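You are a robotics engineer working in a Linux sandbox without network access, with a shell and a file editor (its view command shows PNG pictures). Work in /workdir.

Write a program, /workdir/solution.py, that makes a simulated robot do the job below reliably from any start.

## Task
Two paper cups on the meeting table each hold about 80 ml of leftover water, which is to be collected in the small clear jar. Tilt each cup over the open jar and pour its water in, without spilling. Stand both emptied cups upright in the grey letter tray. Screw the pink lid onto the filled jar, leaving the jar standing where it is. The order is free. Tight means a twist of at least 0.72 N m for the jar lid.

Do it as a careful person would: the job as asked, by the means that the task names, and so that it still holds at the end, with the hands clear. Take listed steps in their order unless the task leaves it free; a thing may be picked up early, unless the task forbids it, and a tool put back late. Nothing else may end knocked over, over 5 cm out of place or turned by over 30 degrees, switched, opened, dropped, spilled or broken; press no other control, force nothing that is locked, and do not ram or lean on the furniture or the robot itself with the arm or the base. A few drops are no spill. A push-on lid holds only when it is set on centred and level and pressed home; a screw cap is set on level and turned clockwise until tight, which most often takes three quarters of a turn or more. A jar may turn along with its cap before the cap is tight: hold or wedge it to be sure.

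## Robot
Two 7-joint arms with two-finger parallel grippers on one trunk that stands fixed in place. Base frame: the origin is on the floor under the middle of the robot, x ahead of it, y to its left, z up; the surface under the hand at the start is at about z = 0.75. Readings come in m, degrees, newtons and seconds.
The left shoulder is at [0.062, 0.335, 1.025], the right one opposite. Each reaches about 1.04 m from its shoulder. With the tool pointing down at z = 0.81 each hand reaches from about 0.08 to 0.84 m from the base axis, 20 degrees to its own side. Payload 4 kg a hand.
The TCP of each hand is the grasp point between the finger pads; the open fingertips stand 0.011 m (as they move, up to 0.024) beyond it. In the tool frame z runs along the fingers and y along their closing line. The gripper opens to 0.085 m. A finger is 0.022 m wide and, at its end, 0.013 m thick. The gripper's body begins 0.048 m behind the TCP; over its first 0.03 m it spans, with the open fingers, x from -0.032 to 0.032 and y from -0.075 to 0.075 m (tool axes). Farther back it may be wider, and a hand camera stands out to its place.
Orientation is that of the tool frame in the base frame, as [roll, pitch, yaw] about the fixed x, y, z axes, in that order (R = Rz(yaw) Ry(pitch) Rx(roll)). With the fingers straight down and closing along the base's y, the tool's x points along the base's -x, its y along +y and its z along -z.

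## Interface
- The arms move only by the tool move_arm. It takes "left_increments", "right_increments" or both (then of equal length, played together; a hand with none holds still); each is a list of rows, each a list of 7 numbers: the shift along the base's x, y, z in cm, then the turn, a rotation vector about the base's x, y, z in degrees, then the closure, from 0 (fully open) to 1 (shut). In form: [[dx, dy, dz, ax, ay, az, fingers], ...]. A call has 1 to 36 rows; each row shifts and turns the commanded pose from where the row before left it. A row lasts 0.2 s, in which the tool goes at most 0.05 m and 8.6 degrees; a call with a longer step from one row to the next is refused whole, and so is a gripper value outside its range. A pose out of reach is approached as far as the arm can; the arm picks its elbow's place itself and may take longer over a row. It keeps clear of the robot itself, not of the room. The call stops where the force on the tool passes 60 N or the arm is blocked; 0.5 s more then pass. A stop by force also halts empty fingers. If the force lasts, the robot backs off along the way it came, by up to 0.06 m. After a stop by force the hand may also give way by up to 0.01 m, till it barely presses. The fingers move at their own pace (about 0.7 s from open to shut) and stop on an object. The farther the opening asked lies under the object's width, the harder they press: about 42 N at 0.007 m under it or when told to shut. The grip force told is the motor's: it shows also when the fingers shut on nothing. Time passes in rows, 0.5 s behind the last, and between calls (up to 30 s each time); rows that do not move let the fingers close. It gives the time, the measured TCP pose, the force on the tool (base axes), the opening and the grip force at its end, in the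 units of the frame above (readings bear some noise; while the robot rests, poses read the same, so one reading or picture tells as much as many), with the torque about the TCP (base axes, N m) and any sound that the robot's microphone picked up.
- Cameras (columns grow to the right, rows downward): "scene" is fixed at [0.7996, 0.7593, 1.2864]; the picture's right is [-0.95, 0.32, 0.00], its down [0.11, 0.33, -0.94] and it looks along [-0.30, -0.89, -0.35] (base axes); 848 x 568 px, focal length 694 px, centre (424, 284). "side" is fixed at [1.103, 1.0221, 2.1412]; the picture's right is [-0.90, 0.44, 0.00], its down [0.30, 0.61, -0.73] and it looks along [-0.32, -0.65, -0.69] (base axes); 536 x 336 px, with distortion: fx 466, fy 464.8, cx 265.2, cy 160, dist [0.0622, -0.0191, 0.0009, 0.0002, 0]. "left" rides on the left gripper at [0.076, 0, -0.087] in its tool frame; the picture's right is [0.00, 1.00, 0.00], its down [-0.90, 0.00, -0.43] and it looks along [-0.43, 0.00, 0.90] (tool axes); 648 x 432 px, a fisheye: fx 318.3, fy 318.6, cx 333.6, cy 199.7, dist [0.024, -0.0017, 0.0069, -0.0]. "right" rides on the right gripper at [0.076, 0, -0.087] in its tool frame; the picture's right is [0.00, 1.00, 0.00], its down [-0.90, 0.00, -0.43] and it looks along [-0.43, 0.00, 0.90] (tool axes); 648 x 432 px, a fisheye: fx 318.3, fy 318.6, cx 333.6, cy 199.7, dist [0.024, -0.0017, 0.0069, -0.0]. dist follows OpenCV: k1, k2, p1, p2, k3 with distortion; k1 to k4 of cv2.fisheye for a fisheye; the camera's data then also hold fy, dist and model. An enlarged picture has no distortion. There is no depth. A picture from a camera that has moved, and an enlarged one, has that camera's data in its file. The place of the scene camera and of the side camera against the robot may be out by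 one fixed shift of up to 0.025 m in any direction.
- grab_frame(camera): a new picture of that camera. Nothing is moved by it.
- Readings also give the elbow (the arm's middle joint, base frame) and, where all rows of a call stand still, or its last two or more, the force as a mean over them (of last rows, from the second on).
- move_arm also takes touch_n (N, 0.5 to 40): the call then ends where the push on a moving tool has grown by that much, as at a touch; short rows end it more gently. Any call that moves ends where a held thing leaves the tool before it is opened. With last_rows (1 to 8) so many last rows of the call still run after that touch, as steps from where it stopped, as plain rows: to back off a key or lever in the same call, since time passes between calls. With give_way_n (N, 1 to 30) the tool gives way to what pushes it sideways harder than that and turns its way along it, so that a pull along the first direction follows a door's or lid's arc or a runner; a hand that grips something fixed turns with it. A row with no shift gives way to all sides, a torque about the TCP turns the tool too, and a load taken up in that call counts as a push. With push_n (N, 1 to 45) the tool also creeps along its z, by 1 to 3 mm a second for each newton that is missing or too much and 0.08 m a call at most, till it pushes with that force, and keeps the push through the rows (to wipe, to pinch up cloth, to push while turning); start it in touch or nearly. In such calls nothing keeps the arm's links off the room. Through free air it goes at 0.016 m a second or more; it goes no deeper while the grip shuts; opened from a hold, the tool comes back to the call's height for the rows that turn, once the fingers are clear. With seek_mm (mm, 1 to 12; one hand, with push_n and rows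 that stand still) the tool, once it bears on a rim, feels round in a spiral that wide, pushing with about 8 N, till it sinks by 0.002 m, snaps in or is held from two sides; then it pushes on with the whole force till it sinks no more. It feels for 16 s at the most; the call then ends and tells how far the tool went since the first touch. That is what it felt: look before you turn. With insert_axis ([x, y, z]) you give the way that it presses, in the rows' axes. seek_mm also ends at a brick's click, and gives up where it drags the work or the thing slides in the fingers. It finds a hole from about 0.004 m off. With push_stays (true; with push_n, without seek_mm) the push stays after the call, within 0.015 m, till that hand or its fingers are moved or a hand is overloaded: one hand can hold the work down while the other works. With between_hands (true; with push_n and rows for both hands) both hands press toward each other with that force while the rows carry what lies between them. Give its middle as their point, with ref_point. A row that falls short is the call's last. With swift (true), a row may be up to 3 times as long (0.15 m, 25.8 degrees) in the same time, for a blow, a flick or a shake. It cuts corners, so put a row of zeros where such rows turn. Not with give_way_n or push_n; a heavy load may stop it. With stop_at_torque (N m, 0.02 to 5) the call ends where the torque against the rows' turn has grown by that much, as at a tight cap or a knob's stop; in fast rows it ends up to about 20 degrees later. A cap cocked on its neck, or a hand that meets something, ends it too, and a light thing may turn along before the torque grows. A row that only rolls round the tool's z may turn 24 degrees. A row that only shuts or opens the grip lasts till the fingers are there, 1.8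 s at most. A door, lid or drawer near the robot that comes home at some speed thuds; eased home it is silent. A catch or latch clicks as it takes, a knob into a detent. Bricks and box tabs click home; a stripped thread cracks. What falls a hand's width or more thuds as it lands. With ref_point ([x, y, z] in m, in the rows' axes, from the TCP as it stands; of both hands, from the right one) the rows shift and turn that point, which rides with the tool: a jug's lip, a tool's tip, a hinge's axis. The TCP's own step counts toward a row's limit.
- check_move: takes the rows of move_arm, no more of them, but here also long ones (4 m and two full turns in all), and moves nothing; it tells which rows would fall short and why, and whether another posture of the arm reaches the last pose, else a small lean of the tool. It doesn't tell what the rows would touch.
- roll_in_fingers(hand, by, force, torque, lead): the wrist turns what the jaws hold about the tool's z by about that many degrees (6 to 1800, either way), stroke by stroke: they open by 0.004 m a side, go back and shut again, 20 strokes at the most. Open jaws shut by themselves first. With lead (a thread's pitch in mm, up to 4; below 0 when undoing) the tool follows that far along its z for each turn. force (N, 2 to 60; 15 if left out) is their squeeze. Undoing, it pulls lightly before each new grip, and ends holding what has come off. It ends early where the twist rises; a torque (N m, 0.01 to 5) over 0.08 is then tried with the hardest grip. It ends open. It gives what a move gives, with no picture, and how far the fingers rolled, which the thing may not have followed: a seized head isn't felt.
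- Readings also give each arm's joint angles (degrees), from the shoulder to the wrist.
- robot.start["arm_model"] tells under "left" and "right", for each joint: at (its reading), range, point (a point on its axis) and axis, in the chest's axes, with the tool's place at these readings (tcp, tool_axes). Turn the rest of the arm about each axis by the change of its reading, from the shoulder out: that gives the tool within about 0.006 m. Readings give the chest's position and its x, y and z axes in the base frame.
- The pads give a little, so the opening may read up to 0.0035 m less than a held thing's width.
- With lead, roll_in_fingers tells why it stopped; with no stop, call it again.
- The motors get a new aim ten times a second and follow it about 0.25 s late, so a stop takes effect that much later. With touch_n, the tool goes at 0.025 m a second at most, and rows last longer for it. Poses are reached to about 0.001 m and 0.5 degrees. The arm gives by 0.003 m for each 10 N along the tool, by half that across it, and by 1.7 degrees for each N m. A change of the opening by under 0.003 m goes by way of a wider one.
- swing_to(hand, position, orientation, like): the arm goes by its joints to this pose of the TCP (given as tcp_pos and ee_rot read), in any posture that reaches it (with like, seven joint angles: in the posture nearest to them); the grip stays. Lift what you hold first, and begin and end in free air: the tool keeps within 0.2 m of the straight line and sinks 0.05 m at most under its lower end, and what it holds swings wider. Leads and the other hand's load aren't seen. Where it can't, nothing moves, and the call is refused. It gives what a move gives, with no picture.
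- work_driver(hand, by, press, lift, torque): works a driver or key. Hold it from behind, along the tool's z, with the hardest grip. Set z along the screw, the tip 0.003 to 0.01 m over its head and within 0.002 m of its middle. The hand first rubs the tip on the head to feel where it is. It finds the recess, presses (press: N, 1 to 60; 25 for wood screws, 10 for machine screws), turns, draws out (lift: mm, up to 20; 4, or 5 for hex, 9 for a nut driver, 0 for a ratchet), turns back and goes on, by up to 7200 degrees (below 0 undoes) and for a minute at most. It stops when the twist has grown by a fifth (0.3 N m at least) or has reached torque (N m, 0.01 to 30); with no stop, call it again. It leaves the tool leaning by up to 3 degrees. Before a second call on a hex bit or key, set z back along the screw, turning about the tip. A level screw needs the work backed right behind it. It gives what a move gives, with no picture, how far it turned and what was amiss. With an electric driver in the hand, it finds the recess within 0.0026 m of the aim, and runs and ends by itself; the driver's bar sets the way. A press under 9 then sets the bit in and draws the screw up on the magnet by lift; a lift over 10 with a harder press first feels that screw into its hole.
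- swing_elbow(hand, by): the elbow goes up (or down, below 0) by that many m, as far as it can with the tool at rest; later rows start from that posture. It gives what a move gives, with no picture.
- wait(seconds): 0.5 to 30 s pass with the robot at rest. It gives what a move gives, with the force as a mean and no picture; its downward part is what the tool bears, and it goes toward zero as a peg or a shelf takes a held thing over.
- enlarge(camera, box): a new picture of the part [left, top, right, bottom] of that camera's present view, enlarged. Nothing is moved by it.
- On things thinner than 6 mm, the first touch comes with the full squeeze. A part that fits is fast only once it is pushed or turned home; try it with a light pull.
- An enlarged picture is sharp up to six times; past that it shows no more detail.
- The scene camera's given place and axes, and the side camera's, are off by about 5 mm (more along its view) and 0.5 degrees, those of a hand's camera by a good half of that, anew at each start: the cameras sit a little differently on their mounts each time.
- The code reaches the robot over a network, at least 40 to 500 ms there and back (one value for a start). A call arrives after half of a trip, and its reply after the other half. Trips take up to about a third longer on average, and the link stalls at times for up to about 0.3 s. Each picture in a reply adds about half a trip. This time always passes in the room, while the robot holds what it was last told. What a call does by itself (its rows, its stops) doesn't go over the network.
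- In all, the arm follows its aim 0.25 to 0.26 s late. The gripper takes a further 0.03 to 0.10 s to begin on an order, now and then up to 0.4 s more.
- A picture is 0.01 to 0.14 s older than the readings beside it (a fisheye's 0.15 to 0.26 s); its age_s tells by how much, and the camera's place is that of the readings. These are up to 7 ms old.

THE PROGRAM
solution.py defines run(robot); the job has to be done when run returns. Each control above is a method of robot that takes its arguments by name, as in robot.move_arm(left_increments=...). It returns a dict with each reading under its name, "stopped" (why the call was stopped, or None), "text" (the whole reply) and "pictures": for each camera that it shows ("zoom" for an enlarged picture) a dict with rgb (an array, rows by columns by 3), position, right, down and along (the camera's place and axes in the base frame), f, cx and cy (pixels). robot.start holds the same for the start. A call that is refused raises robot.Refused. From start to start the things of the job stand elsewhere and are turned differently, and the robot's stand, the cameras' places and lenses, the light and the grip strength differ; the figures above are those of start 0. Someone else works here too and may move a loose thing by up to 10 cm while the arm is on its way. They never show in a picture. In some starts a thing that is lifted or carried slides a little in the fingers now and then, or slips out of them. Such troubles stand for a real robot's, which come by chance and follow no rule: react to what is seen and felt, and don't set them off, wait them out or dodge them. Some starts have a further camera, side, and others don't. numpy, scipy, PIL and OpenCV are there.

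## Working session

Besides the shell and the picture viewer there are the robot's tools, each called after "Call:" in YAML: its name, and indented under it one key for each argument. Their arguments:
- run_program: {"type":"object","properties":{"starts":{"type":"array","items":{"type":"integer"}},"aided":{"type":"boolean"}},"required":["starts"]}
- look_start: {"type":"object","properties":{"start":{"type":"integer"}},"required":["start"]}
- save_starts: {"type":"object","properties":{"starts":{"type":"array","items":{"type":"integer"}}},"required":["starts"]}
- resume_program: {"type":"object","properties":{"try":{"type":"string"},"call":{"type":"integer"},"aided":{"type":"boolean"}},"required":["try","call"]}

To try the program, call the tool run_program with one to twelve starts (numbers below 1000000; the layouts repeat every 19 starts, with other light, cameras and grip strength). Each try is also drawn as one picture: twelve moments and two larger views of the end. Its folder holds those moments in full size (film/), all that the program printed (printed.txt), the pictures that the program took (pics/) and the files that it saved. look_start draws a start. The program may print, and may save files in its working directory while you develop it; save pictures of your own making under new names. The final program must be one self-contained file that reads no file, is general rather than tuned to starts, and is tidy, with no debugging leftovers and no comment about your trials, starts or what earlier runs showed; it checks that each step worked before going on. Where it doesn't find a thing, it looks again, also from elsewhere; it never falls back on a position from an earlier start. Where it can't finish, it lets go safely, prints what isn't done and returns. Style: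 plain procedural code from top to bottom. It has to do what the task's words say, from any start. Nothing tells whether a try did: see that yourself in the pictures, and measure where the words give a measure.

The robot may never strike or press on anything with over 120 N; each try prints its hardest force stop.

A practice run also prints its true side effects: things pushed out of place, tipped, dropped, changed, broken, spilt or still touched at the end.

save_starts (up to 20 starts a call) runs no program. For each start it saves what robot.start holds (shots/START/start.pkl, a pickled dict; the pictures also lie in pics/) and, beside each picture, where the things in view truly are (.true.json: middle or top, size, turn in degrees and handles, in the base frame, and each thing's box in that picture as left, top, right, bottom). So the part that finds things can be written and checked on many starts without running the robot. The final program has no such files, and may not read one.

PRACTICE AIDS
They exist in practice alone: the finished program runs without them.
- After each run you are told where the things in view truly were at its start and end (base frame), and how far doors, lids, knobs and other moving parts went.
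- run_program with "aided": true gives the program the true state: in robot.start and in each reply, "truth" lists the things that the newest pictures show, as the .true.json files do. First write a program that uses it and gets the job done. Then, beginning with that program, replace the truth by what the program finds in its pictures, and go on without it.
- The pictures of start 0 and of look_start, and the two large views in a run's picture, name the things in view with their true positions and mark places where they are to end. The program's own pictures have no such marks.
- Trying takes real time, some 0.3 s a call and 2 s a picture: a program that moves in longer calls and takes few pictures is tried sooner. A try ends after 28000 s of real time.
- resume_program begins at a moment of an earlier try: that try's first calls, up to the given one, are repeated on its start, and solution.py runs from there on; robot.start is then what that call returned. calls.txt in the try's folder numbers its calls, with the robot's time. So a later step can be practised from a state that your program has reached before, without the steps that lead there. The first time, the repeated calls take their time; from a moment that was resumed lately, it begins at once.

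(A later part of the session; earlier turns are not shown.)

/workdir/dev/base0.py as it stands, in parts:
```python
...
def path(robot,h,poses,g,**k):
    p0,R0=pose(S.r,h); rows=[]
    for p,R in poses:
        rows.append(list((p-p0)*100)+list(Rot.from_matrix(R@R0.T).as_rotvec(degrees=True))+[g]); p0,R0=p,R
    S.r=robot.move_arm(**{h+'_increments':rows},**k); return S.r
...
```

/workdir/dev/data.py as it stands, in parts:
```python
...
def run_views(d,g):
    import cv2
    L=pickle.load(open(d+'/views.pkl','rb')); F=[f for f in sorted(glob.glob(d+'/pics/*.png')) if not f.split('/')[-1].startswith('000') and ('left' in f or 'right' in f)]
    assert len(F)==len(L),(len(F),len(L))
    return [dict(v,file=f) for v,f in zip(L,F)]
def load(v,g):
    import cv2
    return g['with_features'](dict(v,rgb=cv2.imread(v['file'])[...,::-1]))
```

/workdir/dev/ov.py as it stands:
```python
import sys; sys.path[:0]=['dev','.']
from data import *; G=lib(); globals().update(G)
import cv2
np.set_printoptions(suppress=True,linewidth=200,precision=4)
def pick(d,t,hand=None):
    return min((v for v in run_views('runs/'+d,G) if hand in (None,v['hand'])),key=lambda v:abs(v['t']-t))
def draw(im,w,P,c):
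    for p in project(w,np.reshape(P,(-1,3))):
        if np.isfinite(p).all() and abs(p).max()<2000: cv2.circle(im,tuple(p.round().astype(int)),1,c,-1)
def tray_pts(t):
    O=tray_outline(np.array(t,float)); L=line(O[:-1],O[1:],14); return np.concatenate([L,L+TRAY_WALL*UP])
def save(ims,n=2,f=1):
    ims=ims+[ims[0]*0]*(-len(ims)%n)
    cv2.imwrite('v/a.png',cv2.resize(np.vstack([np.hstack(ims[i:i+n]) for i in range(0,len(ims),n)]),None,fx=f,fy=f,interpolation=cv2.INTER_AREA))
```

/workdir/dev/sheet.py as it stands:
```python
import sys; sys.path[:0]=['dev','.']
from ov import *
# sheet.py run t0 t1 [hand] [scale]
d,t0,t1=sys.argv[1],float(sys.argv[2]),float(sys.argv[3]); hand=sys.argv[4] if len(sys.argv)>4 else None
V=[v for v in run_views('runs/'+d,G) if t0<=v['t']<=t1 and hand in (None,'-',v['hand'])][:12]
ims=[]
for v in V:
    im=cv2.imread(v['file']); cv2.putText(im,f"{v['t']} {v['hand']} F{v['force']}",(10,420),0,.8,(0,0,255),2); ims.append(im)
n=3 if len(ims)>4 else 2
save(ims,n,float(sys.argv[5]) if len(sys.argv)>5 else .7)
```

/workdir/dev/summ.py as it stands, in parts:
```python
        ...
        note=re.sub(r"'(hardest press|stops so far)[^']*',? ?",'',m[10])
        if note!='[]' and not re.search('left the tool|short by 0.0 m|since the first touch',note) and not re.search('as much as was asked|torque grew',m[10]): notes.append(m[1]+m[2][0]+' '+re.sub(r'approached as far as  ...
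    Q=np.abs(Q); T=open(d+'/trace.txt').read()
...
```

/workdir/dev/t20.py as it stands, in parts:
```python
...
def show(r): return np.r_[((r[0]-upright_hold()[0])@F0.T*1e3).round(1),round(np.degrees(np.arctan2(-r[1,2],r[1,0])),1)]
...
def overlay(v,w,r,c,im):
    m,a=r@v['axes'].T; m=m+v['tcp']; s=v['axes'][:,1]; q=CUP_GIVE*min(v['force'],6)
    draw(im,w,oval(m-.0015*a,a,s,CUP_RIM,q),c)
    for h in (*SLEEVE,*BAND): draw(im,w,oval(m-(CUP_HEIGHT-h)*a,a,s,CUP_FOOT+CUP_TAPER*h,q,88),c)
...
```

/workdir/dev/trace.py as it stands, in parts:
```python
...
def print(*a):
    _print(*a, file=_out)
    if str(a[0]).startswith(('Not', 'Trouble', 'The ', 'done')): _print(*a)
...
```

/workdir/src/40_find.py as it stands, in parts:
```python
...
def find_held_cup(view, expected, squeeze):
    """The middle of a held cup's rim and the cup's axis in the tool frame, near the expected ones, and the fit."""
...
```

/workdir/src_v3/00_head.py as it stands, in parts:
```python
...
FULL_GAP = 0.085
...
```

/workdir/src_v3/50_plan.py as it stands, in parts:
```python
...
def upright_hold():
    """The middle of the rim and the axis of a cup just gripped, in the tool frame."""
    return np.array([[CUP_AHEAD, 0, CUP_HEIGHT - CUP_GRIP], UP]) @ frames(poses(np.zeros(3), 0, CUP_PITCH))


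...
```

View /workdir/runs/019_start131/film.png

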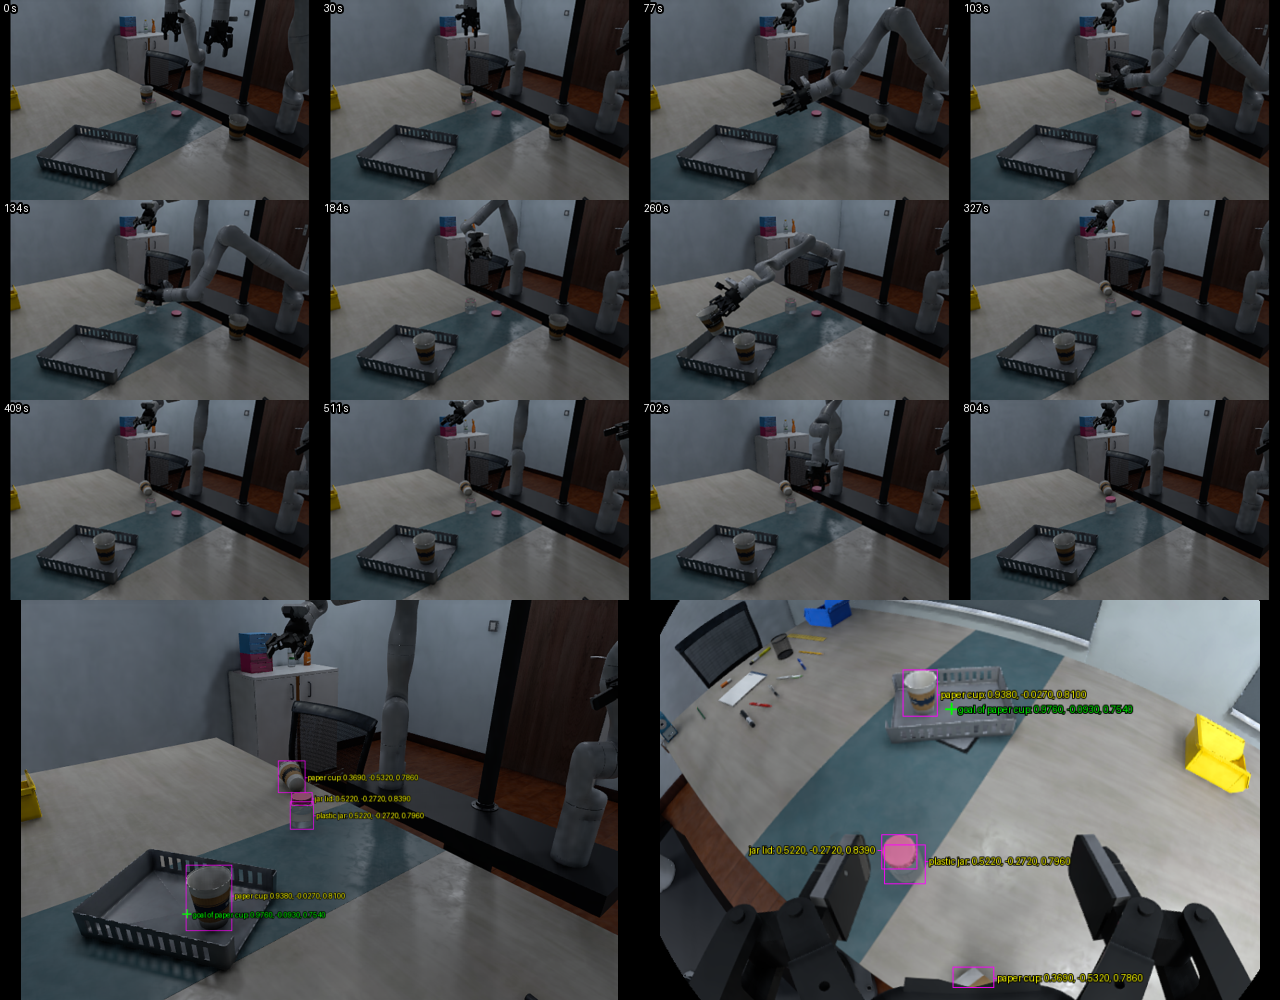

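```bash
cd /workdir && grep -v '^turned' runs/019_start131/trace.txt | cut -c1-150 | sed -n 35,50p;  awk '$1>196 && $1<300' runs/019_start131/moves.txt | cut -c1-300 | sed 's/elbow \[[^]]*\] \[[^]]*\]//;s/F \[[^]]*\]//' | head -50; python dev/sheet.py 019_start131 205 300 right 0.6
```

```text
256.7 plan right [ 0.94 -0.17  0.97  2.96 23.85  0.  ] effort 1.6 best 1.6
256.7 as_planned True []
259.6 hold right [  4.9   2.  -27.2] lean 9.1 fit 0.31 grip 0.0741 4.3
264.7 hold right [  4.3   1.5 -27.8] lean 9.8 fit 0.29 grip 0.0741 5.2
267.6 STOP right stopped in row 10 (right hand): the force on the tool changed by as much as was asked; the [ 1.016 -0.171  0.848  3.147 24.282  0.   
search cup [ 1.101 -0.355] 0.41
search cup [ 1.101 -0.355] 0.41
search cup [ 1.101 -0.355] 0.41
search cup [ 1.101 -0.355] 0.41
search cup [ 1.101 -0.355] 0.41
search cup [ 1.101 -0.355] 0.41
search cup [ 1.101 -0.355] 0.41
343.4 survey done
Trouble: the cup is nowhere to be seen
search cup [0.987 0.679] 0.34
search cup [0.968 0.645] 0.34
197.2 right 6 rows [0.3494, 0.2121, 0.8379]   0.0699 4.2 []
201.1 right 8 rows [0.3488, 0.2118, 0.9689]   0.0708 8.0 []
203.3 right 0 rows [0.4655, 0.1078, 0.9703]   0.0708 7.6 []
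204.7 right 0 rows [0.5476, -0.0224, 0.9698]   0.0708 8.0 []
207.0 right 0 rows [0.5908, -0.1648, 0.9699]   0.0708 7.6 []
209.3 right 0 rows [0.5929, -0.3073, 0.9703]   0.0708 7.8 []
212.1 right 11 rows [0.593, -0.3075, 0.9602]   0.0708 7.6 []
216.0 right 6 rows [0.5905, -0.3063, 0.8851]   0.0705 6.7 []
221.0 right 3 rows [0.5907, -0.306, 0.8856]   0.0747 6.0 []
223.8 right 9 rows [0.569, -0.2961, 0.8967]   0.0741 6.0 []
231.1 right 31 rows [0.5308, -0.279, 0.9059]   0.0741 5.4 []
239.4 right 23 rows [0.577, -0.3021, 0.9048]   0.0741 5.2 []
244.6 right 10 rows [0.5931, -0.3078, 0.9699]   0.0741 4.8 []
251.7 right 0 rows [0.7923, -0.2906, 0.9699]   0.0741 5.2 []
254.0 right 0 rows [0.9403, -0.2468, 0.9701]   0.0741 4.7 []
256.7 right 0 rows [1.0161, -0.1701, 0.9699]   0.0741 4.9 []
259.6 right 4 rows [1.0163, -0.1697, 0.9435]   0.0741 4.3 []
264.7 right 19 rows [1.0163, -0.172, 0.8592]   0.0741 5.2 []
267.6 right 31 rows [1.016, -0.1712, 0.848]   0.0735 4.5 ["stopped in row 10 (right hand): the force on the tool changed by as much as was asked; the commanded pose now lies on the row's line, as far along a
269.0 right 3 rows [1.016, -0.1717, 0.8481]   0.0852 0.0 []
272.2 right 13 rows [0.9413, -0.1762, 0.883]   0.0852 0.0 []
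274.3 right 7 rows [0.9414, -0.176, 0.9703]   0.0852 0.0 []
279.3 right 0 rows [0.7463, -0.4366, 1.1005]   0.0852 0.1 []
282.6 right 0 rows [0.4442, -0.4612, 1.2304]   0.0852 1.0 []
285.0 left 0 rows [0.3651, 0.5061, 1.1313]   0.0853 0.1 []
287.3 right 0 rows [0.3658, -0.5063, 1.1322]   0.085 0.1 ['heard: thud']
290.2 left 0 rows [0.4794, 0.5949, 1.2301]   0.0853 0.1 []
292.5 right 0 rows [0.4802, -0.5947, 1.2303]   0.085 0.0 []
296.0 left 0 rows [0.3666, 0.5943, 1.1172]   0.0853 0.0 []
298.6 right 0 rows [0.3666, -0.5951, 1.1167]   0.085 0.0 []
```

View /workdir/v/a.png

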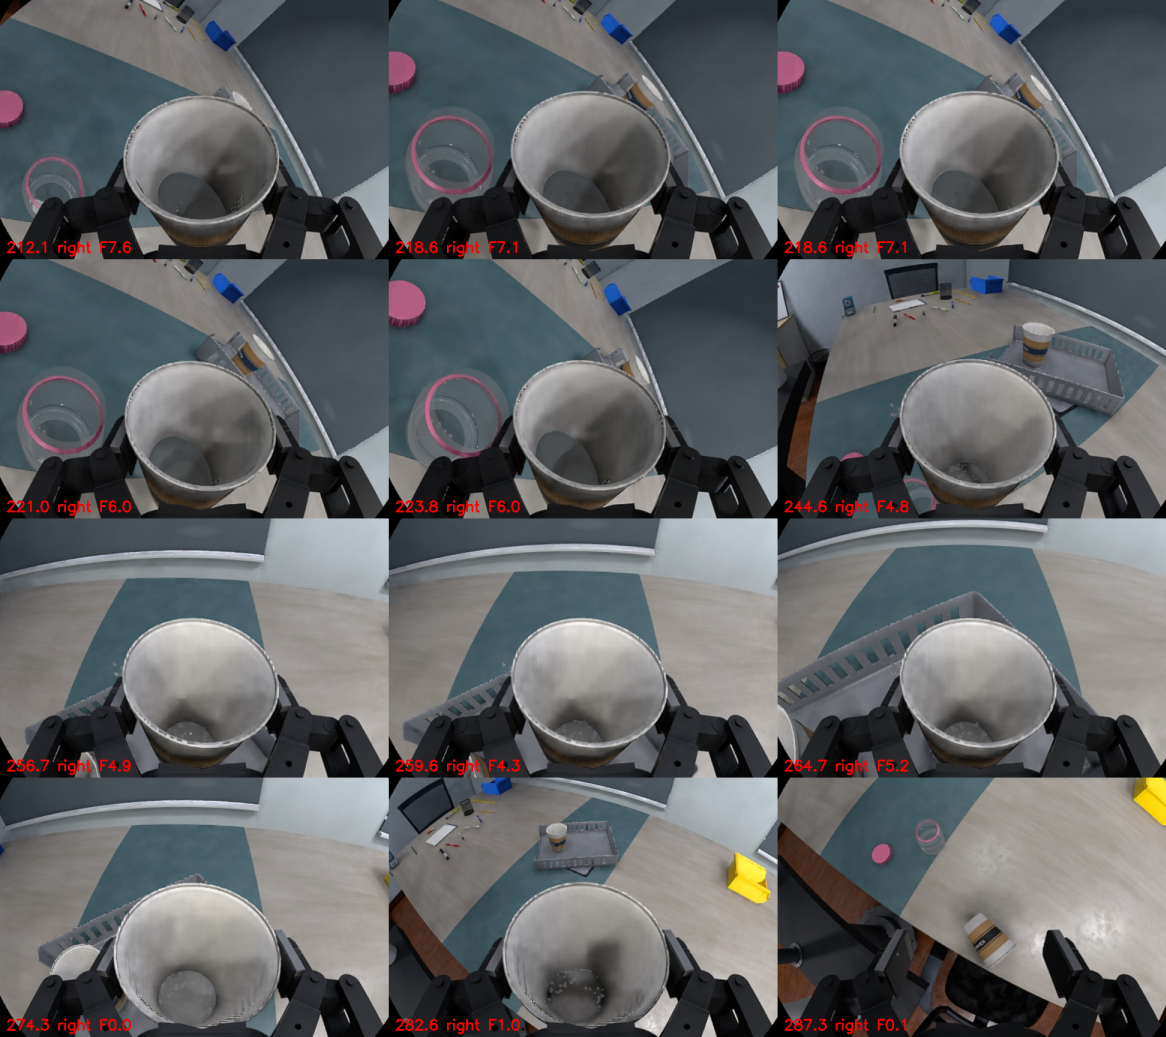

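```bash
cd /workdir && m(){ echo "== $1"; awk -v a=$2 -v b=$3 '$1>a && $1<b' runs/019_start$1/moves.txt | sed 's/elbow \[[^]]*\] \[[^]]*\]//;s/rows//;s/; the commanded.*//' | cut -c1-150; }; m 124 92 142; m 125 154 170; m 126 92 107;  m 126 279 300; m 128 352 385; m 135 255 282
```

```text
== 124
92.6 right 9  [0.6181, 0.2626, 0.8134]  F [-0.6, -0.1, 0.2] 0.0851 0.0 []
94.3 right 3  [0.6182, 0.2624, 0.8155]  F [0.0, -0.6, 2.4] 0.0711 4.6 []
96.9 right 6  [0.6188, 0.2622, 0.8387]  F [-0.1, 0.7, -0.8] 0.0711 8.3 []
99.0 right 3  [0.6189, 0.2622, 0.8391]  F [-0.2, -0.6, -0.6] 0.0736 6.1 []
100.9 right 3  [0.6181, 0.2627, 0.8392]  F [0.1, -0.8, 1.0] 0.0761 4.2 []
102.8 left 3  [0.444, 0.4608, 1.2302]  F [0.3, 0.6, -0.5] 0.0852 0.1 []
104.2 left 3  [0.444, 0.4608, 1.2302]  F [-0.7, -0.1, 0.1] 0.0852 0.0 []
108.5 right 8  [0.6175, 0.2618, 0.9689]  F [0.4, -0.2, -0.7] 0.076 3.7 []
110.3 right 0  [0.6172, 0.2606, 0.9704]  F [-0.2, 0.0, -0.9] 0.076 3.6 []
113.9 right 4  [0.617, 0.261, 0.9371]  F [0.4, -0.2, 0.1] 0.076 3.2 []
119.2 right 20  [0.6171, 0.2611, 0.8503]  F [-0.2, -0.4, -1.1] 0.076 3.6 []
122.5 right 31  [0.6173, 0.2614, 0.8414]  F [-0.4, 0.4, -0.6] 0.076 3.6 ["stopped in row 9 (right hand): the force on the tool changed by as much as w
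124.0 right 3  [0.6171, 0.2613, 0.8417]  F [-0.4, -0.8, 0.6] 0.0848 0.1 []
127.3 right 13  [0.5676, 0.2052, 0.876]  F [0.5, 0.1, -0.7] 0.0854 1.0 []
129.4 right 7  [0.5677, 0.2046, 0.9695]  F [0.8, 0.7, -1.3] 0.0854 0.5 []
136.7 right 0  [0.65, -0.2019, 1.1002]  F [0.0, 0.9, -0.2] 0.0848 0.0 ['heard: thud']
139.8 right 0  [0.4436, -0.4611, 1.2303]  F [-0.4, 0.4, -0.4] 0.0848 0.1 []
== 125
154.7 right 10  [0.7857, -0.3112, 0.8139]  F [0.7, 0.1, -0.2] 0.0852 0.0 []
156.8 right 3  [0.7853, -0.3117, 0.8131]  F [-0.7, 0.2, 0.9] 0.0702 3.8 ['stopped in row 3 (right hand): the held thing left the tool
158.8 right 6  [0.7854, -0.3117, 0.8379]  F [0.8, -0.4, 0.3] 0.0697 6.5 []
161.1 right 3  [0.7859, -0.3116, 0.8382]  F [1.3, -0.5, -0.1] 0.0697 23.8 []
163.9 right 3  [0.7855, -0.3119, 0.8386]  F [0.9, 0.3, -0.1] 0.0759 0.7 []
166.1 left 3  [0.444, 0.4608, 1.2298]  F [-0.7, 0.1, 0.1] 0.0853 0.0 []
167.5 left 3  [0.444, 0.4608, 1.2298]  F [-0.2, 0.1, 0.2] 0.0853 0.1 []
== 126
94.5 right 9  [0.744, 0.292, 0.8134]  F [-0.6, 0.4, 0.5] 0.0851 0.1 []
96.8 right 3  [0.7437, 0.2919, 0.8133]  F [0.1, 0.2, -0.4] 0.0702 4.0 ['stopped in row 3 (right hand): the held thing left the tool
99.3 right 6  [0.743, 0.2926, 0.8374]  F [-0.3, -0.6, 0.4] 0.0662 0.0 []
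101.6 left 3  [0.4435, 0.4609, 1.2304]  F [-0.5, 0.0, 0.4] 0.0852 0.1 []
103.0 left 3  [0.4435, 0.4609, 1.2304]  F [1.1, -1.0, 0.3] 0.0852 0.1 []
105.8 right 3  [0.7426, 0.2928, 0.8376]  F [0.1, -0.2, -0.7] 0.073 4.4 []
== 126
281.2 right 10  [0.7723, -0.3198, 0.8141]  F [0.0, -0.3, -0.3] 0.0852 0.1 []
283.5 right 3  [0.7719, -0.3203, 0.8155]  F [-1.6, -0.7, 2.5] 0.0701 6.4 []
286.1 right 6  [0.773, -0.3191, 0.8385]  F [0.9, 0.1, -1.1] 0.0701 5.9 []
288.4 left 3  [0.4441, 0.4609, 1.23]  F [-0.1, 0.6, -0.3] 0.0851 0.0 []
289.8 left 3  [0.4441, 0.4609, 1.23]  F [0.0, -0.5, 0.5] 0.0851 0.0 []
292.1 right 3  [0.7731, -0.319, 0.8393]  F [-1.4, -0.5, 1.5] 0.0694 23.8 []
294.8 right 3  [0.7725, -0.3192, 0.8369]  F [0.6, -0.9, -0.3] 0.0787 0.1 []
297.2 right 3  [0.7727, -0.3189, 0.8385]  F [-0.9, -0.2, -0.2] 0.085 0.0 []
== 128
353.9 right 0  [0.796, -0.2247, 0.9298]  F [0.1, 0.0, 0.7] 0.0 24.5 ['stopped (right hand): the held thing left the tool
355.2 right 3  [0.7961, -0.2247, 0.9297]  F [-0.6, 0.8, -0.6] 0.0 24.3 []
357.0 right 0  [0.7954, -0.1502, 0.9303]  F [-0.1, -0.6, -0.9] 0.0 24.0 []
358.7 right 0  [0.7839, -0.081, 0.9297]  F [0.2, 0.0, 0.0] 0.0 24.5 []
360.0 right 3  [0.7838, -0.0807, 0.9043]  F [-0.5, -0.2, -0.1] 0.0 23.9 []
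362.1 right 3  [0.7839, -0.0807, 0.9048]  F [0.6, -0.1, 0.4] 0.0697 0.0 []
363.6 right 4  [0.7838, -0.0815, 0.9308]  F [0.2, 0.5, 0.5] 0.0697 0.0 []
365.0 right 3  [0.7838, -0.0815, 0.9308]  F [-0.1, -0.1, -0.3] 0.085 0.0 []
366.6 right 4  [0.7826, -0.0819, 0.9694]  F [0.5, 0.3, 0.2] 0.085 0.1 []
370.4 right 0  [0.6977, -0.2499, 0.9771]  F [-0.4, -0.2, -0.2] 0.085 0.1 []
372.6 right 0  [0.5675, -0.3849, 0.9842]  F [0.8, 0.3, -0.7] 0.085 0.1 []
376.8 right 0  [0.7703, -0.3851, 1.2486]  F [0.6, 0.3, 0.5] 0.085 0.0 []
382.6 right 0  [0.4438, -0.4608, 1.2298]  F [0.6, -0.2, -0.4] 0.085 0.1 []
384.1 left 3  [0.7751, -0.0804, 0.8028]  F [0.7, 0.2, 0.2] 0.0852 0.0 []
== 135
258.4 right 11  [0.4903, -0.2954, 0.9696]  F [1.2, -0.1, -0.3] 0.0705 4.3 []
265.7 right 0  [0.6729, -0.2674, 0.9703]  F [-0.2, -0.1, 0.2] 0.0705 4.4 []
267.6 right 0  [0.8305, -0.2209, 0.97]  F [-0.1, -0.7, -0.4] 0.0699 4.0 []
269.9 right 0  [0.945, -0.1529, 0.97]  F [-0.5, -1.2, 0.0] 0.0699 3.8 []
273.7 right 4  [0.9437, -0.1517, 0.9207]  F [-0.4, -0.3, -0.8] 0.0797 3.4 []
277.6 right 4  [0.9436, -0.1519, 0.9219]  F [0.1, 0.3, 0.2] 0.0686 0.0 ['stopped in row 1 (right hand): the held thing left the tool
278.9 left 3  [0.444, 0.4612, 1.2304]  F [1.1, 0.5, -1.5] 0.0854 0.1 []
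280.1 left 3  [0.444, 0.4612, 1.2304]  F [0.1, 0.0, -0.1] 0.0854 0.1 []
```

```bash
cd /workdir && grep -v '^turned' runs/019_start124/trace.txt | cut -c1-150 | sed -n 13,34p; python dev/sheet.py 019_start124 96 175 - 0.55
```

```text
104.2 hold right [  1.2   0.  -28.2] lean 15.7 fit 0.35 grip 0.0765 3.8
110.3 plan right [ 0.57  0.2   0.97 48.96 15.65  0.  ] effort 0.2 best 0.2
110.3 as_planned True []
113.9 hold right [  1.6   0.1 -29.3] lean 17.1 fit 0.31 grip 0.076 3.2
119.2 hold right [  1.7   0.  -29.4] lean 17.6 fit 0.35 grip 0.076 3.6
122.5 STOP right stopped in row 9 (right hand): the force on the tool changed by as much as was asked; the  [ 0.617  0.261  0.841 48.931 17.213  0.   
search cup [0.616 0.178] 0.6
139.8 survey done
139.8 as_planned False [('cup', array([0.6159, 0.1779]))]
146.3 plan left [  0.62   0.18   0.81 -63.83  14.     0.  ] effort 1.0 best 1.0
146.3 as_planned True [('cup', array([0.6192, 0.1735]))]
156.7 hold left [ 1.5 -0.1 -2.9] lean 12.6 fit 0.53 grip 0.0701 5.1
156.7 hold left [ 1.5 -0.2 -3. ] lean 12.6 fit 0.53 grip 0.0701 5.1
169.9 plan left [   0.61   -0.13    0.91  -19.78   12.56 -111.96] effort 0.2 best 0.2
173.0 as_planned True [('jar', array([ 0.6195, -0.0995]))]
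179.2 hold left [ 3.2 -0.2 -1.2] lean 11.7 fit 0.56 grip 0.0701 5.0
182.4 hold left [ 2.9  0.2 -1. ] lean 11.7 fit 0.6 grip 0.0701 5.3
weight 0.76
204.3 hold left [ 3.3 -0.2 -1.7] lean 11.8 fit 0.67 grip 0.0706 5.2
226.4 plan left [  0.8   -0.21   0.97 -25.38  19.8    0.  ] effort 3.7 best 3.7
226.4 as_planned True []
230.3 hold left [ 3.4 -0.3 -0.1] lean 11.6 fit 0.72 grip 0.0699 4.5
```

View /workdir/v/a.png

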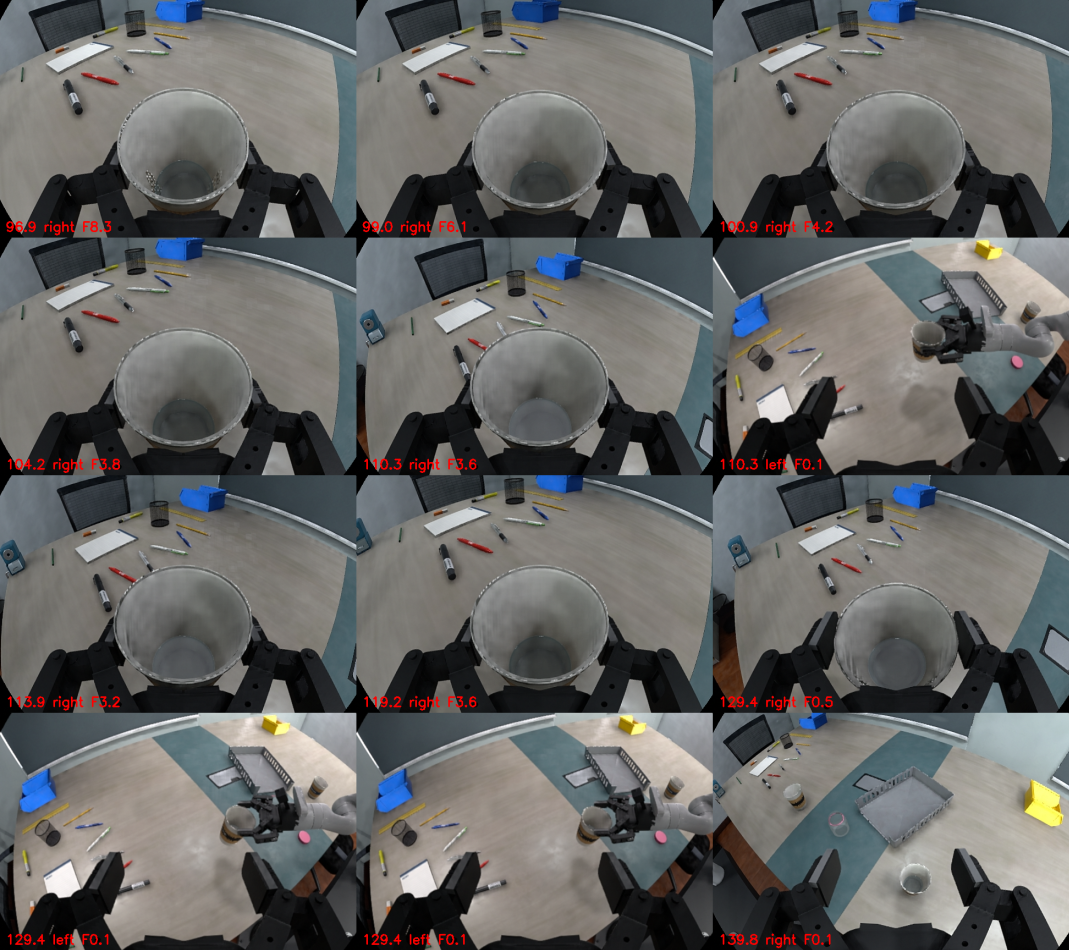

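```bash
cd /workdir && python - <<'E'
import re,glob,collections
c=collections.Counter()
for f in sorted(glob.glob('runs/01[6-9]*/trace.txt')):
    L=open(f).read().split('\n')
    for i,l in enumerate(L):
        m=re.search(r'STOP \w+ stopped.*changed.*?\[(.*?)\]',l)
        h=re.search(r'hold \w+ \[(.*?)\] lean (\S+)',L[i-1])
        if m and h:
            p=[float(x) for x in m[1].split()]; lean=round(p[4]-float(h[2])); up=float(h[1].split()[2])
            c[lean if up>-10 else ('sunk',round(up),lean)]+=1
print(c)
E
cat > dev/t21.py <<'E'
import sys; sys.path[:0]=['dev','.']
from t20 import *
ims=[]
for d,t,h in [('019_start131',259.6,'right'),('019_start124',104.2,'right'),('019_start125',167.5,'right'),('019_start126',294.8,'right'),('019_start126',105.8,'right'),('019_start135',273.7,'right')]:
    v=pick(d,t,h); w=load(v,G); out=[]
    for q in (0,.002,.004,.006):
        r,f=find_held_cup(w,upright_hold(),q); out.append(f'{show(r)} {f:.2f}')
    print(d[-3:],v['t'],v['force'],*out)
    r,f=find_held_cup(w,upright_hold(),.001*min(v['force'],6))
    im=cv2.imread(v['file']); overlay(v,w,r,(0,255,0),im); ims.append(im[100:,130:530])
save(ims,3,1.2)
# fits with no cup in the hand
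F=[]
for d in ('019_start131','019_start135','019_start126'):
    for v in run_views('runs/'+d,G)[::3]:
        if v['gap']==FULL_GAP: F.append((round(find_held_cup(load(v,G),upright_hold(),0)[1],2),d[-3:],v['t']))
print(len(F),sorted(F)[-8:])
E
python dev/t21.py
```

```text
Counter({8: 46, 15: 27, 0: 7, ('sunk', -27, 0): 3, 14: 1, ('sunk', -20, 0): 1, 2: 1, ('sunk', -25, 0): 1, ('sunk', -31, 0): 1, ('sunk', -29, 0): 1, ('sunk', -23, 0): 1, ('sunk', -28, 14): 1, ('sunk', -11, 8): 1})
131 259.6 4.3 [ 9.5  2.1 30.3  1.8] 0.28 [24.2 -0.4 27.2  1.8] 0.15 [  3.7   1.7 -29.9  14.6] 0.34 [  4.3   1.6 -25.8   8.7] 0.39
124 104.2 3.8 [  4.   -0.2 -33.7  19.7] 0.35 [  2.5  -0.3 -30.5  17.2] 0.36 [  1.1  -0.  -27.9  15.6] 0.34 [  2.1  -0.1 -23.3   8. ] 0.33
125 167.5 3.4 [  4.7  -0.1 -31.5  18.8] 0.37 [  2.5   0.2 -28.1  16.3] 0.41 [  1.3  -0.1 -25.3  14.1] 0.44 [  0.7   0.1 -23.   12.3] 0.42
126 294.8 0.1 [  6.7  -0.4 -31.1  12. ] 0.37 [  5.2   0.1 -26.4  12.2] 0.42 [  4.4   0.3 -24.4  12.4] 0.50 [  3.7   0.4 -22.7  12.4] 0.53
126 105.8 4.4 [ -3.5  -0.5 -34.7  31.1] 0.36 [  0.9   0.4 -28.2  16.5] 0.33 [  0.5  -0.3 -26.9  16.1] 0.39 [  0.9  -0.1 -23.6  11.5] 0.46
135 273.7 3.4 [  2.8   0.1 -27.8   7.3] 0.41 [  2.1  -0.2 -25.8   6.2] 0.38 [  1.5  -0.1 -21.6   0.9] 0.34 [  0.9  -0.1 -19.3  -0.7] 0.34
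67 [(np.float64(0.23), '131', 274.3), (np.float64(0.23), '131', 624.9), (np.float64(0.24), '131', 357.9), (np.float64(0.24), '131', 427.4), (np.float64(0.24), '131', 554.6), (np.float64(0.25), '135', 301.0), (np.float64(0.29), '131', 290.2), (np.float64(0.4), '126', 0.0)]
```

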